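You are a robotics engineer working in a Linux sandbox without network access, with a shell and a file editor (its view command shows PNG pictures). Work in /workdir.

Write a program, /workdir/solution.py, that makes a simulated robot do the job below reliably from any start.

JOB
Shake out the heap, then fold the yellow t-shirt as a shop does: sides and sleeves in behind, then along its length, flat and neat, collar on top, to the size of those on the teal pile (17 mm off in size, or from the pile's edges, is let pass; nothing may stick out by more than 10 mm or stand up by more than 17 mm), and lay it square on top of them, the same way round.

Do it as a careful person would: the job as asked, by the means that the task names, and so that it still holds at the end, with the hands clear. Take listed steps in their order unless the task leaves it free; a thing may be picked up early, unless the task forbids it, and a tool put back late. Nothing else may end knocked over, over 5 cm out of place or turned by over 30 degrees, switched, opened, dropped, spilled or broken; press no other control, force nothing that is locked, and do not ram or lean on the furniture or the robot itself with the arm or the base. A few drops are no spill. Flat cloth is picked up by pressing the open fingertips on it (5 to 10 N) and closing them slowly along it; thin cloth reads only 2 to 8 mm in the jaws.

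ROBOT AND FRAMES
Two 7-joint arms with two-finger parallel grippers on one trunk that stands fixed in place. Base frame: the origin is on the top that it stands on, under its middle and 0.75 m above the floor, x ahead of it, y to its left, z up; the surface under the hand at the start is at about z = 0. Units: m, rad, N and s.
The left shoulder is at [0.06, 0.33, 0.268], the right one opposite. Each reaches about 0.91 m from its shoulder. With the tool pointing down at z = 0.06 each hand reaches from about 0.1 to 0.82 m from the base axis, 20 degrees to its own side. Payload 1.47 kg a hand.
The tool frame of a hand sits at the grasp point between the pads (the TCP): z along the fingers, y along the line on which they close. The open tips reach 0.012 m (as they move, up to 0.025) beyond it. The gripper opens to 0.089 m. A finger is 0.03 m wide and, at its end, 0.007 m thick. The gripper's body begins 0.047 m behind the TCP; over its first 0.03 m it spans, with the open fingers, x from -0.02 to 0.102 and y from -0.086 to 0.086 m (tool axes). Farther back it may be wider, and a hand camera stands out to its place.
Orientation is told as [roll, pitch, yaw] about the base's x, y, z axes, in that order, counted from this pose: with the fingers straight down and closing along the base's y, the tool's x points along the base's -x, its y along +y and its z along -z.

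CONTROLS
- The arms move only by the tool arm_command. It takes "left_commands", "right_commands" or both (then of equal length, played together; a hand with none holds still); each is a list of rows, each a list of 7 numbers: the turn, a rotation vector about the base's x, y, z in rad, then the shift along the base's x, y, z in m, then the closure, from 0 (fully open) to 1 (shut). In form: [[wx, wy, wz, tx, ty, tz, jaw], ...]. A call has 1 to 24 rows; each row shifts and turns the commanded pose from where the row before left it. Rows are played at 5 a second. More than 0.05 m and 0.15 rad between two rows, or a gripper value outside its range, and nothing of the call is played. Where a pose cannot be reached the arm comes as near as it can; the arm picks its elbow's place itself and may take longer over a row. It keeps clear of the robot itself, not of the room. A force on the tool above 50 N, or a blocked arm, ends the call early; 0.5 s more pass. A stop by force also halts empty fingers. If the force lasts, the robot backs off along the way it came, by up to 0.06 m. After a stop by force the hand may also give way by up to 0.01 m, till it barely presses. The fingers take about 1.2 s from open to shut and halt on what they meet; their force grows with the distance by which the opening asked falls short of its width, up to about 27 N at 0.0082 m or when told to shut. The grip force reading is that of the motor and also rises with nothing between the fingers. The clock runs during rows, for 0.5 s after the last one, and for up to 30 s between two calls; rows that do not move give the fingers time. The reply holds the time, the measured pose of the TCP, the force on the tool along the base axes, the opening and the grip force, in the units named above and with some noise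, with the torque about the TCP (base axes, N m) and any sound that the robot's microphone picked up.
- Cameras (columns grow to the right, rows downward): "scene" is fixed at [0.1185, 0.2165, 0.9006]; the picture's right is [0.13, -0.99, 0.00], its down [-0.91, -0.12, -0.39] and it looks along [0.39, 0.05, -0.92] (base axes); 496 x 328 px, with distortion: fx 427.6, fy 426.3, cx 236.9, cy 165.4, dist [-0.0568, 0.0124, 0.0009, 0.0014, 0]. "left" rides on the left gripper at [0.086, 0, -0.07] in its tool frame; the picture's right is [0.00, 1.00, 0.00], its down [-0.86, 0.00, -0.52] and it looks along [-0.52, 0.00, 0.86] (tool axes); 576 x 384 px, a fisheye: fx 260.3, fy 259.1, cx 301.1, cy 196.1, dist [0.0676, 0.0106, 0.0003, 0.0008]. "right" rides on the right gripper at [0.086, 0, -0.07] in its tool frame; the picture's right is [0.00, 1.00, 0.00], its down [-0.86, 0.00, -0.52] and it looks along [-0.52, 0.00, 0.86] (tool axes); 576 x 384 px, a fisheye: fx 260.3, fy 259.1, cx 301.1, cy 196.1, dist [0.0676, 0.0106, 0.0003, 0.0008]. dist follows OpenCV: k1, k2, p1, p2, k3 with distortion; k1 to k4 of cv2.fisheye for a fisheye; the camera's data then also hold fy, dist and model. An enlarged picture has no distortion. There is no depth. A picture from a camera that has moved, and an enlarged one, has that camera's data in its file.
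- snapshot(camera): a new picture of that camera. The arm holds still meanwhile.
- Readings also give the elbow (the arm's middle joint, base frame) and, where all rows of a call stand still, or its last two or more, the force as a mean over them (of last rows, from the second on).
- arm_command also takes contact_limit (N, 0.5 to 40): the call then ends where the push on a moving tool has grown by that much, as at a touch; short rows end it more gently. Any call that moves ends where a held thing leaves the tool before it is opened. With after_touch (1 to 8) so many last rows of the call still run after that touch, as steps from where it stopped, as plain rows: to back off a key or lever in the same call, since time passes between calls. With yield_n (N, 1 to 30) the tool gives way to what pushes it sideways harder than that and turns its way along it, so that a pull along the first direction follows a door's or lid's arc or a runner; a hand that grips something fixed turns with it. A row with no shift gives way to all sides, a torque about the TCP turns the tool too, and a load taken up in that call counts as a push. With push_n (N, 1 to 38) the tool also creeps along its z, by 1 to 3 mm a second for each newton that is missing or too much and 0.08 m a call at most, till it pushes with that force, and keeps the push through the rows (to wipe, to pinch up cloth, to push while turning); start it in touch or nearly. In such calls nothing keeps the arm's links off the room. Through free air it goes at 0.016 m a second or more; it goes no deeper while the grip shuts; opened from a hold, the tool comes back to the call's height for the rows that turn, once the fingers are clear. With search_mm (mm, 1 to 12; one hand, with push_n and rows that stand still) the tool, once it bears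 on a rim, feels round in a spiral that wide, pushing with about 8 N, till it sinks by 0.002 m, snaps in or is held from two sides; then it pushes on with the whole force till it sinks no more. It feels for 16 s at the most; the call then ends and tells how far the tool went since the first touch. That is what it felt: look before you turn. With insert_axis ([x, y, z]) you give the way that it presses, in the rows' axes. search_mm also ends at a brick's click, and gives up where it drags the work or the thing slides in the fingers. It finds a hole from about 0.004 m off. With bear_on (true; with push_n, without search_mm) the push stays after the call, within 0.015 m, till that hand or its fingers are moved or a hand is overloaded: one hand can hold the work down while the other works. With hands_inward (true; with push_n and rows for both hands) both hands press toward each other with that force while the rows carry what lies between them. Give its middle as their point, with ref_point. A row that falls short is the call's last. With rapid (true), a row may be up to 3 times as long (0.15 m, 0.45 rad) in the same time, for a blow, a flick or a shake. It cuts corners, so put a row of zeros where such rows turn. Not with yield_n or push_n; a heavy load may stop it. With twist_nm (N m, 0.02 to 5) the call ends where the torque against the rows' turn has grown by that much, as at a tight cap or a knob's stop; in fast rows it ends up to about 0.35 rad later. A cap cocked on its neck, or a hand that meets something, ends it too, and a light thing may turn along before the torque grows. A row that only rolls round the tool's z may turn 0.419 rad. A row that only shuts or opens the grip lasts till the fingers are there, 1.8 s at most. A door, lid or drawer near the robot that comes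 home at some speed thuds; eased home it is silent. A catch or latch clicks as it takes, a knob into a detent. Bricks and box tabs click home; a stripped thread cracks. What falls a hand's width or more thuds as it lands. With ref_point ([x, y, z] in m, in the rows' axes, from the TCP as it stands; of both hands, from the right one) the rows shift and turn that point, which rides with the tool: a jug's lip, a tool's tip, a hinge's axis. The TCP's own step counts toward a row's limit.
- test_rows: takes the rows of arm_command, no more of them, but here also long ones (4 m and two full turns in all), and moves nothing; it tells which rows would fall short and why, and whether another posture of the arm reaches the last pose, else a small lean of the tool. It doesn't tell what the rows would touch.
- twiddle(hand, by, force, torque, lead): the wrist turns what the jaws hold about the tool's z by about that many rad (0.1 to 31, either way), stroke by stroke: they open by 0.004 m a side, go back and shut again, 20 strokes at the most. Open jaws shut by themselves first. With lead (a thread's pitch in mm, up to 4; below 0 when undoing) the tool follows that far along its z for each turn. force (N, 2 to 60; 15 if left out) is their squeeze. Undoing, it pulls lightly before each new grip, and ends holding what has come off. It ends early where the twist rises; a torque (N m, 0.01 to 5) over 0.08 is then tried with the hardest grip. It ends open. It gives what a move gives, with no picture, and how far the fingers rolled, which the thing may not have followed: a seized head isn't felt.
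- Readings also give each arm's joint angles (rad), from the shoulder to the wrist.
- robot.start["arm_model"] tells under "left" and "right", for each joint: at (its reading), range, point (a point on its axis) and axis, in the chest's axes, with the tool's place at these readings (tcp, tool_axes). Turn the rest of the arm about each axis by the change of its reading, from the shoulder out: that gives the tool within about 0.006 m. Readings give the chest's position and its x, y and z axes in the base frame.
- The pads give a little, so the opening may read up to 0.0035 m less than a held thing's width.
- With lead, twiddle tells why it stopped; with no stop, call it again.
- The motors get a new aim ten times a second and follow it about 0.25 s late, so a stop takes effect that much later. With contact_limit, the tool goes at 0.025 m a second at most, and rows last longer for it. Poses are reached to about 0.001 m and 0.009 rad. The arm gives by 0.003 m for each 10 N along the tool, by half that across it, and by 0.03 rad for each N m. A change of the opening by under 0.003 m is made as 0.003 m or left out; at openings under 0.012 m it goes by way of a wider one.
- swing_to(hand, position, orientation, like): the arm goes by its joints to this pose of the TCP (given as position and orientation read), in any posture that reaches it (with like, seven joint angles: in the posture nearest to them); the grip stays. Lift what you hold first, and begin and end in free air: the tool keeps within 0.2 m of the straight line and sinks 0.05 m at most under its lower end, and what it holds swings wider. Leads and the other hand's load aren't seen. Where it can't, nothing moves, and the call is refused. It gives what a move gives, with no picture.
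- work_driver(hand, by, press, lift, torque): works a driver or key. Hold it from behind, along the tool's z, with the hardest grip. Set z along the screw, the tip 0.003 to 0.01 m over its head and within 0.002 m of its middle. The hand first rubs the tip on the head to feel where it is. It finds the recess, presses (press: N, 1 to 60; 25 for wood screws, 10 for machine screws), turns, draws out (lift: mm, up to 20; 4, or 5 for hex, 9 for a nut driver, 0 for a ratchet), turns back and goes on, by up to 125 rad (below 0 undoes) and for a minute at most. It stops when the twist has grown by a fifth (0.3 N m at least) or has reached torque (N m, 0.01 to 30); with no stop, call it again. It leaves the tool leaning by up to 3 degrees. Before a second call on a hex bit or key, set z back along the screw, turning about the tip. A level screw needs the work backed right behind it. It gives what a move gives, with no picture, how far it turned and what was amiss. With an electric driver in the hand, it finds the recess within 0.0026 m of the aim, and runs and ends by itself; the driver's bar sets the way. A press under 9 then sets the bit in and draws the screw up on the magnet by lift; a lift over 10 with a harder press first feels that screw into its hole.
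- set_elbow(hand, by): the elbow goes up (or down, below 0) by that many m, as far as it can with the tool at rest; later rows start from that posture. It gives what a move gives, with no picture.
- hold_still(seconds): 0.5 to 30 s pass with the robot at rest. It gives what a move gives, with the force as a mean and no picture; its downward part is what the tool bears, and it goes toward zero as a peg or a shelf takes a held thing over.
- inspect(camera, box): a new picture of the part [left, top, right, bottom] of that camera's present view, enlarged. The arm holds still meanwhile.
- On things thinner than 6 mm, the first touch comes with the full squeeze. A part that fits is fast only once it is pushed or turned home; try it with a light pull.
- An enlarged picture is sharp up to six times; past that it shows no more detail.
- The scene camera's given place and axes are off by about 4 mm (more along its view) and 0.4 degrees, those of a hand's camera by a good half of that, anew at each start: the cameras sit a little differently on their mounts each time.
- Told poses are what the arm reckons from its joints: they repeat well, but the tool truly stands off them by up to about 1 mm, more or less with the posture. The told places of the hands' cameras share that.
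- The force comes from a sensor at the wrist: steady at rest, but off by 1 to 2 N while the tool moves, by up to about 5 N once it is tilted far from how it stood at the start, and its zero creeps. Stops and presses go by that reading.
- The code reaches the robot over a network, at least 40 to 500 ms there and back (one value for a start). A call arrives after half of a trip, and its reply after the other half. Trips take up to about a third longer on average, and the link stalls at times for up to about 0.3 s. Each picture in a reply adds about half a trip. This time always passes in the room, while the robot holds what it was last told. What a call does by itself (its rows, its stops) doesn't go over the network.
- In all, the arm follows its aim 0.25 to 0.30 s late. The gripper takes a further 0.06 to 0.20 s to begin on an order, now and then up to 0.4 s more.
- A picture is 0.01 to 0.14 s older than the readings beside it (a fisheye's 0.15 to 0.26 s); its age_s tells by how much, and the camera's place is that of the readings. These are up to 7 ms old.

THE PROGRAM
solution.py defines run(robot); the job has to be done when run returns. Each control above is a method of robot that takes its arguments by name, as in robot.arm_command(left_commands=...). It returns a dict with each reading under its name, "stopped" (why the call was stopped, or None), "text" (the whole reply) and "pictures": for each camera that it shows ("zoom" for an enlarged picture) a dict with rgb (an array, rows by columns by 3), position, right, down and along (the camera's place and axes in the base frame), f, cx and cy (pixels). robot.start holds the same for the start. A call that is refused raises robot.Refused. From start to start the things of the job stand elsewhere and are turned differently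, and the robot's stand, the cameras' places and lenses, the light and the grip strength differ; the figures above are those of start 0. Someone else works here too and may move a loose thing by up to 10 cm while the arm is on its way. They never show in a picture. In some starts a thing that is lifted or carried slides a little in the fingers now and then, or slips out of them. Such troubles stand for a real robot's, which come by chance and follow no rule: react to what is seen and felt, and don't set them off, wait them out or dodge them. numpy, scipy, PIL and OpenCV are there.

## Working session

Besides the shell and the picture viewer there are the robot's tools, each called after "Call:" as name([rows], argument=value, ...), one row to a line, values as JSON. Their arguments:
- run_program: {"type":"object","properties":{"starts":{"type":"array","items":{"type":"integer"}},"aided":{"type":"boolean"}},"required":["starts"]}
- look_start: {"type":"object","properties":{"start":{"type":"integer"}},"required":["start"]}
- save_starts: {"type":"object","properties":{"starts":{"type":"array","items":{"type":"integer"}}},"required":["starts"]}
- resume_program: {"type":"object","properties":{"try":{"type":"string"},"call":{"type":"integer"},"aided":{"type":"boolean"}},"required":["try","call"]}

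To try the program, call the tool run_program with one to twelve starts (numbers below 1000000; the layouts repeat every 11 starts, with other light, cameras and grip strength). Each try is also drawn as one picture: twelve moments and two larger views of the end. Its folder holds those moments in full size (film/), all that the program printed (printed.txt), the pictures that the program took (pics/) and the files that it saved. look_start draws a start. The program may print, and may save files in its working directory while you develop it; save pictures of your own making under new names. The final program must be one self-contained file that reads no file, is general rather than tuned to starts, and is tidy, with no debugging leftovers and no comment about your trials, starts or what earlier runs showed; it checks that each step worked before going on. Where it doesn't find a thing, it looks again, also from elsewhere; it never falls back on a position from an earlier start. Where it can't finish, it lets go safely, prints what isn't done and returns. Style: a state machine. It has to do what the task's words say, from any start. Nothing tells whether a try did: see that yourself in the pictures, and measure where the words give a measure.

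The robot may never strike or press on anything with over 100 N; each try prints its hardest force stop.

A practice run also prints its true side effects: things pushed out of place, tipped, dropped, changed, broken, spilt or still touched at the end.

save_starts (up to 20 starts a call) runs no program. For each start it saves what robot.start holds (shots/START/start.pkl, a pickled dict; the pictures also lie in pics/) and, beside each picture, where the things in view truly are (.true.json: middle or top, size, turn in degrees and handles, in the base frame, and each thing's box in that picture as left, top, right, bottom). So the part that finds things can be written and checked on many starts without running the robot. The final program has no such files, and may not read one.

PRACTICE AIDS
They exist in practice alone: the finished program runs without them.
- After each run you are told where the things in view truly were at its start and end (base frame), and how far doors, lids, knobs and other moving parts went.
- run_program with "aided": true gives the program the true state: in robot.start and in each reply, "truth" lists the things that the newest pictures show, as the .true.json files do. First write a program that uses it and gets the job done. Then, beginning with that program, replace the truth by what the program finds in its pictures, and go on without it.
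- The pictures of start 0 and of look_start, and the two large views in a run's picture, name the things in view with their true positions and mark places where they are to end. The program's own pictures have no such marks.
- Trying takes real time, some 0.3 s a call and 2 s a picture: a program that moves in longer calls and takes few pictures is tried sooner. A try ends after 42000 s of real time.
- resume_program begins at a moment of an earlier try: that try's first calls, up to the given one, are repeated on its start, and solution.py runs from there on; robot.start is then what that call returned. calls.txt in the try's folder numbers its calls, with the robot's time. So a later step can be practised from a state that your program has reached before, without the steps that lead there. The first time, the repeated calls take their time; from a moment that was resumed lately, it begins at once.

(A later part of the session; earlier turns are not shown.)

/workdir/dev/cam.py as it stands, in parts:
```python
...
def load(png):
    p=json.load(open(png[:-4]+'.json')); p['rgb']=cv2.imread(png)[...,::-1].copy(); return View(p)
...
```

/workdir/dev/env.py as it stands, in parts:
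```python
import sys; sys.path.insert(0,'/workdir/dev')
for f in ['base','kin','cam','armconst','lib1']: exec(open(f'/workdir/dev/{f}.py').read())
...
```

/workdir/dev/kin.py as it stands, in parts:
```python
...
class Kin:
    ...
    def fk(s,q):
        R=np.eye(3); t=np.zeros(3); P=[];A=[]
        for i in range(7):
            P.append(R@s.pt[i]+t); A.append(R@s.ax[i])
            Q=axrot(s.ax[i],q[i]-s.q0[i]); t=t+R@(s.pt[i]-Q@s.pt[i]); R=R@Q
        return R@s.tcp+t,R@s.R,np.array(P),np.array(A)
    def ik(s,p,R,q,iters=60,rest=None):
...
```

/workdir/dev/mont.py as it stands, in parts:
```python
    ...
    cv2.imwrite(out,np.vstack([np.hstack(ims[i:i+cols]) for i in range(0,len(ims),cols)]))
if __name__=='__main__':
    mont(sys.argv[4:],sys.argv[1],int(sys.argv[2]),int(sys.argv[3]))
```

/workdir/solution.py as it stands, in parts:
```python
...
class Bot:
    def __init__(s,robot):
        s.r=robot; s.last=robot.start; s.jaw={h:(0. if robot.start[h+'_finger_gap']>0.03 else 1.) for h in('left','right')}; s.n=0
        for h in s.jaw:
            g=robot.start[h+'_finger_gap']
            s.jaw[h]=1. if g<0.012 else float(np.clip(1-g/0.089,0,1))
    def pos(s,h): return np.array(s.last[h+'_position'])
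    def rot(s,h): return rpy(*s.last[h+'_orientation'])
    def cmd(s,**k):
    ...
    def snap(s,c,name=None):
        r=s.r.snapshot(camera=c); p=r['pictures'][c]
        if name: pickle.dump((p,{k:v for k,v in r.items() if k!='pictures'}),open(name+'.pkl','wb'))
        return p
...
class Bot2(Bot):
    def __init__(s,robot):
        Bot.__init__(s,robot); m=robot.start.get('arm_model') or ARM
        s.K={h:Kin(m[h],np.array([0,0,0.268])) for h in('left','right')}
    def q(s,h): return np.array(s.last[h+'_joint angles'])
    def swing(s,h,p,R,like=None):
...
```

View /workdir/view/a.png

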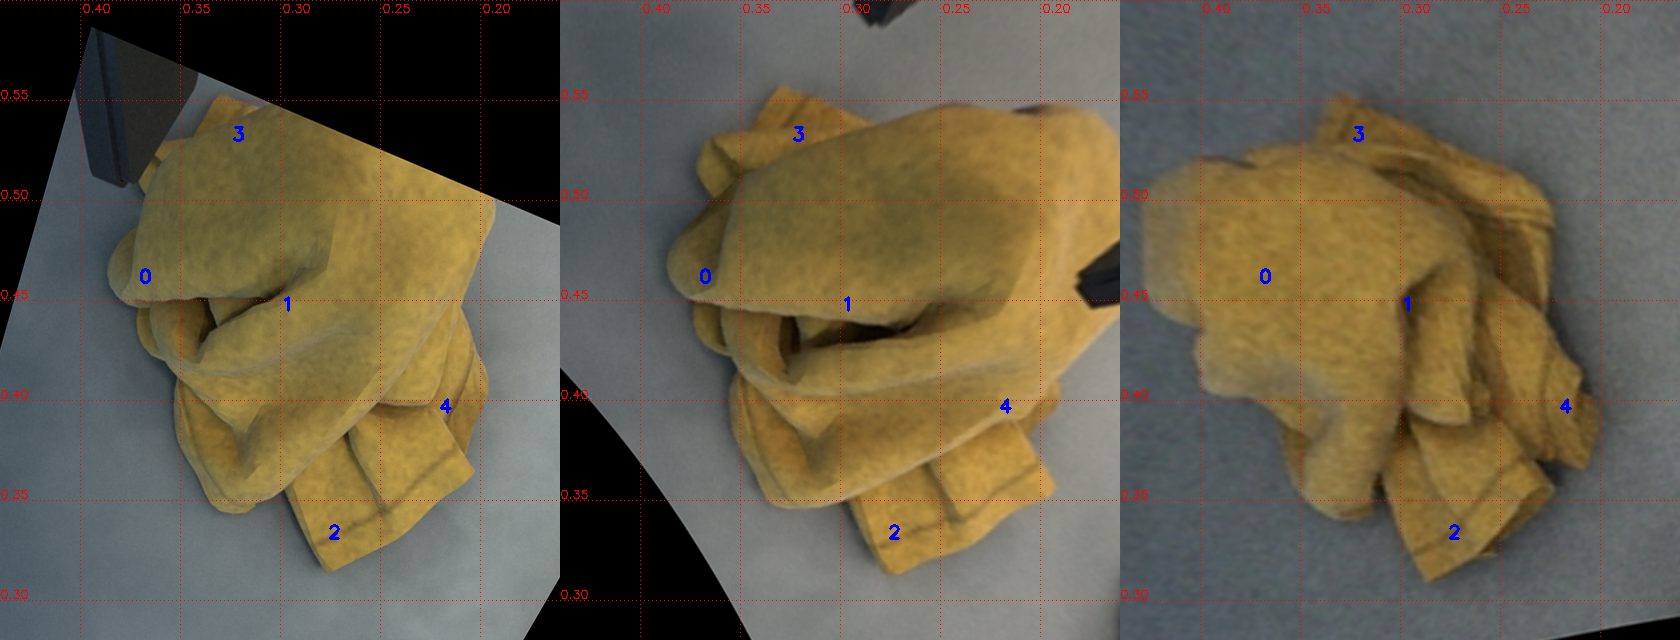

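```bash
cd /workdir; cat > dev/mot.py <<'E'
import time, pickle
import numpy as np, cv2
from scipy.spatial.transform import Rotation
HANDS=('left','right')
SHOULDER={'left':np.array([0.06,0.33,0.268]),'right':np.array([0.06,-0.33,0.268])}
DOWN=np.diag([-1.,1.,-1.]); TIP=0.025; OPEN=0.089
def unit(v): v=np.asarray(v,float); return v/(np.linalg.norm(v)+1e-12)
def perp(v): return np.array([-v[1],v[0]])
def ang(v): return float(np.arctan2(v[1],v[0]))
def dirv(a): return np.array([np.cos(a),np.sin(a)])
def frame(s): return Rotation.from_rotvec([s[5],-s[4],0]).as_matrix()@Rotation.from_rotvec([0,0,s[3]]).as_matrix()@DOWN
def pose(xy,z,yaw,lean=(0,0),gap=0.): return np.array([xy[0],xy[1],z,yaw,lean[0],lean[1],gap],float)
def alter(s,xy=None,z=None,yaw=None,lean=None,gap=None,dz=0.,dxy=(0,0)):
    s=s.copy()
    if xy is not None: s[:2]=xy
    if z is not None: s[2]=z
    if yaw is not None: s[3]=yaw
    if lean is not None: s[4:6]=lean
    if gap is not None: s[6]=gap
    s[2]+=dz; s[:2]+=dxy
    return s
def azimuth(h,xy): return ang(np.asarray(xy)[:2]-SHOULDER[h][:2])
def wrap_yaw(h,xy,yaw,about=-np.pi,period=2*np.pi):
    c=azimuth(h,xy)+about
    return c+(yaw-c+period/2)%period-period/2
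def stretch(h,s):
    z=frame(s)[:,2]; t=s[:3]-0.272*z-SHOULDER[h]; a=t@z
    return float(np.hypot(a,np.linalg.norm(t-a*z)-0.076))
def in_reach(h,s,along=None,limit=0.62):
    d=unit(s[:2]-SHOULDER[h][:2])
    if along is not None: d=unit(along)*np.sign(d@along)
    best=s
    for a in np.arange(0,1.2,0.04):
        c=alter(s,lean=s[4:6]+a*d)
        if stretch(h,c)<stretch(h,best): best=c
        if stretch(h,c)<=limit: return c
    return best
def tip_rise(gap):
    return 0.055-np.sqrt(0.055**2-(gap/2-0.009)**2)
class Arms:
    def __init__(s,robot):
        s.robot=robot; s.last=robot.start; s.at={}
        for h in HANDS:
            s.at[h]=s.measured(h); g=s.last[h+'_finger_gap']; s.at[h][6]=g if g>0.015 else 0.
    def measured(s,h):
        R=Rotation.from_euler('xyz',s.last[h+'_orientation']).as_matrix()@DOWN; z=R[:,2]
        tip=np.array(s.last[h+'_position'])+TIP*z
        m=pose(tip,tip[2],0,unit(z[:2])*np.arccos(np.clip(-z[2],-1,1)))
        x=frame(m).T@R[:,0]; yaw=-ang(x)
        if h in s.at: m[3]=s.at[h][3]+(yaw-s.at[h][3]+np.pi)%(2*np.pi)-np.pi; m[6]=s.at[h][6]
        else: m[3]=wrap_yaw(h,tip,yaw,s.last[h+'_joint angles'][6]*(1 if h=='left' else -1)-np.pi)
        return m
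    def gap(s,h): return s.last[h+'_finger_gap']
    def force(s,h): return np.array(s.last[h+'_force'])
    def track(s,legs,speed=0.045,turn=0.135):
        """legs: dicts hand->pose, optional 'n' (least rows)"""
        at=dict(s.at); out=[]
        for leg in legs:
            n=leg.get('n',1)
            for h in HANDS:
                if h in leg:
                    d=leg[h]-at[h]; a=np.hypot(d[3],np.linalg.norm(d[4:6]))
                    a=max(a,abs(d[3])+0.5*np.linalg.norm(d[4:6]))
                    n=max(n,int(np.ceil((np.linalg.norm(d[:3])+TIP*np.linalg.norm(d[4:6]))/speed)),int(np.ceil(a/turn)))
            out+=[{h:at[h]+(leg.get(h,at[h])-at[h])*(i+1)/n for h in HANDS} for i in range(n)]
            at=out[-1]
        return out
    def move(s,*legs,fast=False,speed=None,**opt):
        tr=s.track(legs,speed or (0.11 if fast else 0.045),0.33 if fast else 0.135)
        hands=[h for h in HANDS if any(h in l for l in legs)]
        if fast: opt['rapid']=True
        for i in range(0,len(tr),24):
            cmd={}
            for h in hands:
                seq=[s.at[h]]+[t[h] for t in tr[i:i+24]]; R=[frame(v) for v in seq]; P=[v[:3]-TIP*r[:,2] for v,r in zip(seq,R)]
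                cmd[h+'_commands']=[[*map(float,Rotation.from_matrix(R[k+1]@R[k].T).as_rotvec()),*map(float,P[k+1]-P[k]),float(np.clip(1-seq[k+1][6]/OPEN,0,1))] for k in range(len(seq)-1)]
                s.at[h]=seq[-1]
            s.last=s.robot.arm_command(**cmd,**opt); st=s.last['stopped']
            for h in hands:
                m=s.measured(h)
                if st or np.linalg.norm((m-s.at[h])[:3])>0.012 or np.abs((m-s.at[h])[3:6]).max()>0.08:
                    if not st: print('OFF',h,np.round(m-s.at[h],3))
                    s.at[h]=m
            if st: print('STOP',st); return False
        return True
def camera_pose(h,cam,pitch,yaw):
    """pose with the camera at cam; pitch 0 = looking straight down, >0 = tipped towards the fingers' side"""
    x=-dirv(yaw); s=pose((0,0),0,yaw,x*(0.541-pitch),OPEN); R=frame(s)
    s[:3]=np.array(cam)-R@np.array([0.086,0,-0.07-TIP]); return s
T0=time.time()
def stamp(a,tag):
    L=a.last
    print('[%4.0fs t=%.1f] %s'%(time.time()-T0,L['time'],tag),*['%s %s f%s g%.4f'%(h[0],np.round(a.measured(h)[:6],3).tolist(),L[h+'_force'],a.gap(h)) for h in HANDS])
def truth(r,tag=''):
    for t in r.get('truth',[]):
        if t['name'].startswith('yellow'):
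            print('  TRUTH',tag,t['own_corners'],'neck',t['neck'],'top',t['top_z'],'open',t['lies_open']); return t
def shot(a,c,tag=''):
    r=a.robot.snapshot(camera=c); t=truth(r,tag+' '+c); return r['pictures'][c],t
E
cat > dev/mock.py <<'E'
"""kinematic stand-in for the robot: checks row limits, reach, joint limits, shelf, wall, table, arm-arm distance"""
import sys,pickle,json,numpy as np
sys.path.insert(0,'/workdir/dev')
from kin import Kin
from scipy.spatial.transform import Rotation as Rot
R0=np.diag([-1.,1.,-1.])
def segd(a,b,c,d):
    t=np.linspace(0,1,9)[:,None]; P=a+(b-a)*t; Q=c+(d-c)*t
    return np.linalg.norm(P[:,None]-Q[None],axis=2).min()
class Refused(Exception): pass
class Mock:
    Refused=Refused
    def __init__(s,n,verbose=True):
        d=pickle.load(open(f'/workdir/shots/{n}/start.pkl','rb')); s.start=d; s.n=n; s.verbose=verbose
        s.things=json.load(open(f'/workdir/shots/{n}/pics/000_left.true.json'))['things']; d['truth']=s.things
        s.K={h:Kin(d['arm_model'][h],np.array([0,0,0.268])) for h in('left','right')}
        s.q={h:s.K[h].q0.copy() for h in s.K}; s.cmd={h:list(s.K[h].fk(s.q[h])[:2]) for h in s.K}; s.gap={h:0.0888 for h in s.K}
        s.t=0; s.calls=0; s.shelf=0.45 if n%11==6 else 0.50; s.wall=s.shelf+0.24; s.warn=[]
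    def caps(s,h):
        p,R,P,A=s.K[h].fk(s.q[h]); x,y,z=R.T; T=p-0.247*z; g=s.gap[h]/2
        return {'upper':(P[1],P[3],0.055),'fore':(P[3],P[4],0.05),'wrist':(P[4],T,0.045),'axis':(T,p-0.08*z,0.045),'palm':(p-0.065*z-0.06*y,p-0.065*z+0.06*y,0.025),
          'cam':(p-0.075*z+0.03*x,p-0.075*z+0.086*x,0.02),'f1':(p+0.01*z+(g+.004)*y,p-0.05*z+(g+.015)*y,0.011),'f2':(p+0.01*z-(g+.004)*y,p-0.05*z-(g+.015)*y,0.011),'base':(P[1],P[1]*[1,1,0]+[0,0,0.07],0.06)}
    def check(s,note):
        C={h:s.caps(h) for h in s.K}
        for h in C:
            for k,(a,b,r) in C[h].items():
                P=a+(b-a)*np.linspace(0,1,7)[:,None]
                d=np.hypot(np.maximum(s.shelf-P[:,0],0),np.maximum(np.maximum(0.575-P[:,2],P[:,2]-0.66),0)).min()-r
                note(h+' '+k+' shelf',d,0.015); note(h+' '+k+' wall',s.wall-P[:,0].max()-r,0.01)
                if k[0]!='f' and k!='base' or k=='fore': note(h+' '+k+' table',P[:,2].min()-r,0.012)
                if k not in('base','upper'): note(h+' '+k+' mast',segd(a,b,np.array([-0.01,0,0]),np.array([-0.01,0,0.3]))-r-0.05,0.01)
                if k in('axis','palm','cam','f1','f2','wrist'): note(h+' '+k+' ownbase',segd(a,b,*C[h]['base'][:2])-r-0.06,0.015)
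        for k,(a,b,r) in C['left'].items():
            for k2,(c,d,r2) in C['right'].items():
                if np.linalg.norm(a+b-c-d)/2<0.5: note('arms '+k+'/'+k2,segd(a,b,c,d)-r-r2,0.015)
    def reply(s,pics=None):
        r={'stopped':None,'text':'','time':s.t,'pictures':pics or {},'truth':s.things}
        for h in s.K:
            p,R,P,A=s.K[h].fk(s.q[h])
            r.update({h+'_position':p.tolist(),h+'_orientation':Rot.from_matrix(R@R0.T).as_euler('xyz').tolist(),h+'_force':[0,0,0],h+'_finger_gap':max(s.gap[h],0.006),h+'_joint angles':s.q[h].tolist(),h+'_elbow':P[3].tolist(),h+'_grasp_force':0})
        return r
    def row_done(s): pass
    def arm_command(s,left_commands=None,right_commands=None,rapid=False,**k):
        s.calls+=1; C={h:c for h,c in(('left',left_commands),('right',right_commands)) if c is not None}; n=len(list(C.values())[0]); m=3 if rapid else 1
        assert 1<=n<=24; W={}
        def note(k,v,lim):
            if v<lim and v<W.get(k,9): W[k]=v
        for i in range(n):
            still=True; dj=0
            for h,c in C.items():
                r=np.array(c[i]); assert np.linalg.norm(r[:3])<=0.15*m and np.linalg.norm(r[3:6])<=0.05*m and 0<=r[6]<=1,(h,r)
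                s.cmd[h]=[s.cmd[h][0]+r[3:6],Rot.from_rotvec(r[:3]).as_matrix()@s.cmd[h][1]]
                g=0.089*(1-r[6]); dj=max(dj,abs(g-s.gap[h])); s.gap[h]=g; still&=np.abs(r[:6]).max()<1e-9
                q,e=s.K[h].ik(*s.cmd[h],s.q[h]); note(h+' jump',-np.abs(q-s.q[h]).max(),-0.6); s.q[h]=q; note(h+' unreachable',-e,-0.002)
                mg=np.minimum(q-s.K[h].lim[:,0],s.K[h].lim[:,1]-q); note(h+' limit j%d'%(mg.argmin()+1),mg.min(),0.06)
            if still and dj>1e-4: note('jaw-only row',0,1)
            s.check(note); s.t+=0.2; s.row_done()
        s.t+=0.7
        if W:
            s.warn.append((s.calls,W))
            if s.verbose: print('   MOCK call',s.calls,{k:round(float(v),3) for k,v in W.items()})
        return s.reply()
    def snapshot(s,camera): s.calls+=1; s.t+=0.2; return s.reply({camera:s.start['pictures'][camera]})
    def inspect(s,camera,box): s.calls+=1; s.t+=0.2; return s.reply({'zoom':s.start['pictures'][camera]})
    def hold_still(s,seconds): s.calls+=1; s.t+=seconds; return s.reply()
if __name__=='__main__':
    import io,contextlib
    for n in map(int,sys.argv[1:]):
        g={}; exec(open('/workdir/solution.py').read(),g); m=Mock(n); b=io.StringIO()
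        try:
            with contextlib.redirect_stdout(b): g['run'](m)
        finally: print('start',n,'t=%.0f'%m.t,'calls',m.calls); print(*[l+'\n' for l in b.getvalue().split('\n') if 'MOCK' in l or 'OFF' in l],end='')
E
cat > dev/mk.sh <<'E'
#!/bin/sh
cd /workdir; cat dev/mot.py dev/cam.py - > solution.py; python3 -m py_compile solution.py; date
E
cat > dev/e1.py <<'E'
def pinch(a,pts,press=0.002):
    """pts: hand -> pose at the cloth (gap open)"""
    lo={h:alter(s,z=s[2]-tip_rise(s[6])) for h,s in pts.items()}
    a.move({h:alter(s,z=0.02) for h,s in pts.items()},{**lo,'n':2}); stamp(a,'pressed')
    legs=[{h:alter(s,gap=s[6]*f,z=s[2]-tip_rise(s[6]*f)+0.0001*i) for h,s in pts.items()} for i,f in enumerate([0.85,0.7,0.55,0.4,0.25,0.1,0,0,0])]
    a.move(*legs); stamp(a,'pinched')
def run(robot):
    a=Arms(robot); t=truth(robot.start,'start')
    c2,c3=np.array(t['own_corners'][2][:2]),np.array(t['own_corners'][3][:2]); u=unit(c3-c2); v=perp(u)
    var=min(range(6),key=lambda i:np.hypot(*(np.array([[0.442,0.291],[0.497,0.276],[0.495,0.302],[0.467,0.27],[0.501,0.291],[0.502,0.26]][i])-t['centre'][:2])))
    print('variant',var)
    far=c3+[0.016,0.012,0.018,0.012,0.016,0.02][var]*u+0.002*v
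    L=pose(far,0.0005,wrap_yaw('left',far,ang(-u)),gap=[0.045,0.045,0.04,0.05,0.035,0.045][var])
    if var%2==0:
        near=c2-0.002*u+0.003*v; d=dirv(ang(u)+0.25)
        R=pose(near,0.001,wrap_yaw('right',near,ang(d)-np.pi/2,-4.2,np.pi),gap=0.05); al=perp(d)
    else:
        near=c2-0.002*u+0.003*v; R=pose(near,0.001,wrap_yaw('right',near,ang(-u),-4.2,np.pi),gap=0.045); al=u
    R=in_reach('right',R,al)
    a.move({'left':pose((0.36,0.36),0.27,-2.9,gap=0.045),'right':pose((0.36,0.0),0.26,R[3],gap=0.05)},fast=True); stamp(a,'turned')
    a.move({'left':alter(L,z=0.15),'right':alter(R,z=0.15)},fast=True); stamp(a,'above')
    shot(a,'left'); shot(a,'right')
    pinch(a,{'left':L,'right':R}); shot(a,'left','pinched'); shot(a,'right','pinched')
    turn=np.pi/2-ang(u); yl=L[3]+turn; yr=min(R[3]+turn,-0.6)
    a.move({'left':alter(L,z=0.1,gap=0,dxy=0.02*u),'right':alter(R,z=0.1,gap=0,dxy=-0.02*u)},
           {'left':pose((0.42,0.3),0.22,(L[3]+yl)/2),'right':pose((0.30,0.0),0.22,(R[3]+yr)/2)},
           {'left':pose((0.33,0.2),0.33,yl,(0.15,0)),'right':pose((0.33,-0.2),0.33,yr,(0.15,0))},
           {'left':pose((0.33,0.2),0.47,yl,(0.3,0)),'right':pose((0.33,-0.2),0.47,yr,(0.3,0))}); stamp(a,'high')
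    shot(a,'scene','high'); shot(a,'left'); shot(a,'right')
    f0=a.force('right')[1]-a.force('left')[1]
    for i in range(6):
        a.move({'left':alter(a.at['left'],dxy=(0,0.008)),'right':alter(a.at['right'],dxy=(0,-0.008))}); stamp(a,'stretch')
        if a.force('right')[1]-a.force('left')[1]-f0>3: break
    w=a.at['left'][1]-0.003
    def both(x,y,z,lean):
        return {'left':in_reach('left',pose((x,y+w),z,yl,(lean,0))),'right':in_reach('right',pose((x,y-w),z,yr,(lean,0)))}
    shot(a,'scene','taut'); shot(a,'left')
    a.move(*[both(0.33+dx,0,0.47,0.3) for dx in (0.04,0,-0.04,0,0.04,0,-0.04,0)],both(0.24,-0.27,0.45,0.2)); stamp(a,'over'); shot(a,'left','over')
    a.move(both(0.24,-0.27,0.40,0.2),both(0.34,-0.27,0.30,0.2),both(0.50,-0.27,0.12,0.2),both(0.62,-0.27,0.03,0.2),both(0.64,-0.27,0.012,0.2)); stamp(a,'laid')
    a.move({**{h:alter(a.at[h],gap=0.03,dz=0.001) for h in HANDS},'n':3},{**{h:alter(a.at[h],gap=0.04,dz=0.06) for h in HANDS},'n':3}); stamp(a,'released')
    a.move({'left':pose((0.42,0.2),0.2,yl,gap=OPEN),'right':camera_pose('right',(0.40,-0.27,0.45),-0.25,-np.pi)},fast=True); stamp(a,'look')
    shot(a,'right','flat'); robot.inspect(camera='right',box=[130,0,470,280]); shot(a,'scene')
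E
dev/mk.sh < dev/e1.py; python3 dev/mock.py 0 1 2 3 4 5
```

```text
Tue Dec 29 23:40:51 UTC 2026
start 0 t=33 calls 28
   MOCK call 1 {'right wrist shelf': 0.004, 'right axis shelf': 0.004}
    MOCK call 2 {'arms fore/wrist': -0.019, 'arms fore/axis': -0.019}
    MOCK call 5 {'arms fore/wrist': -0.007, 'arms fore/axis': -0.007}
    MOCK call 9 {'arms fore/wrist': 0.014, 'arms fore/axis': 0.014}
    MOCK call 25 {'right jump': -0.754, 'left jump': -0.626}
start 1 t=32 calls 28
start 2 t=33 calls 28
   MOCK call 2 {'arms fore/wrist': -0.016, 'arms fore/axis': -0.016}
    MOCK call 5 {'arms fore/wrist': -0.008, 'arms fore/axis': -0.008}
    MOCK call 6 {'arms fore/wrist': 0.012, 'arms fore/axis': 0.012}
    MOCK call 9 {'arms fore/wrist': 0.008, 'arms fore/axis': 0.008}
start 3 t=32 calls 28
   MOCK call 1 {'right wrist shelf': 0.004, 'right axis shelf': 0.004}
    MOCK call 25 {'left jump': -0.617}
start 4 t=33 calls 28
   MOCK call 1 {'right wrist shelf': 0.001, 'right axis shelf': 0.001}
    MOCK call 2 {'arms fore/wrist': -0.013, 'arms fore/axis': -0.013}
    MOCK call 5 {'arms fore/wrist': -0.003, 'arms fore/axis': -0.003}
    MOCK call 25 {'left jump': -0.624}
start 5 t=32 calls 28
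   MOCK call 2 {'arms fore/wrist': -0.021, 'arms fore/axis': -0.021}
    MOCK call 5 {'arms fore/wrist': -0.011, 'arms fore/axis': -0.011}
    MOCK call 9 {'arms fore/wrist': 0.006, 'arms fore/axis': 0.006, 'left cam wall': 0.003}
```

```bash
cd /workdir; python3 - <<'E'
s=open('dev/e1.py').read()
s=s.replace("    R=in_reach('right',R,al)\n","    if var%2==0: R[4:6]=0.4*al*np.sign(al[1])\n    R=in_reach('right',R,al)\n")
s=s.replace("a.move({'left':pose((0.36,0.36),0.27,-2.9,gap=0.045),","a.move({h:alter(a.at[h],z=0.24,dxy=(-0.02,0)) for h in HANDS},{'left':pose((0.36,0.40),0.24,-2.9,gap=0.045),").replace("pose((0.36,0.0),0.26,R[3]","pose((0.36,0.0),0.22,R[3]")
old=s[s.index("    a.move({'left':alter(L,z=0.15)"):s.index("    turn=")]
new="""    if var%2==0:
        a.move({'left':alter(L,z=0.15),'right':alter(R,z=0.15)},fast=True); stamp(a,'above')
        shot(a,'left'); shot(a,'right')
        pinch(a,{'left':L,'right':R})
    else:
        a.move({'right':alter(R,z=0.15)},fast=True); shot(a,'right'); pinch(a,{'right':R})
        R=alter(R,lean=(0,0.5),z=0.012,gap=0)
        a.move({'right':R,'left':alter(L,z=0.15)},fast=True); shot(a,'left'); pinch(a,{'left':L})
    shot(a,'left','pinched'); shot(a,'right','pinched')
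"""
s=s.replace(old,new).replace("'right':pose((0.30,0.0),0.22,(R[3]+yr)/2)","'right':pose((0.30,0.0),0.22,(R[3]+yr)/2,(0,0.3))")
s=s.replace("-0.25,-np.pi)},fast=True)","-0.25,-np.pi)},fast=True,speed=0.08)")
open('dev/e1.py','w').write(s)
E
dev/mk.sh < dev/e1.py; python3 dev/mock.py 0 1 2 3 4 5
```

```text
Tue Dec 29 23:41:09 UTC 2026
start 0 t=33 calls 28
start 1 t=38 calls 31
   MOCK call 28 {'right jump': -0.71}
start 2 t=33 calls 28
start 3 t=38 calls 31
start 4 t=33 calls 28
start 5 t=38 calls 31
   MOCK call 12 {'left cam wall': 0.003}
    MOCK call 28 {'right jump': -0.642}
```

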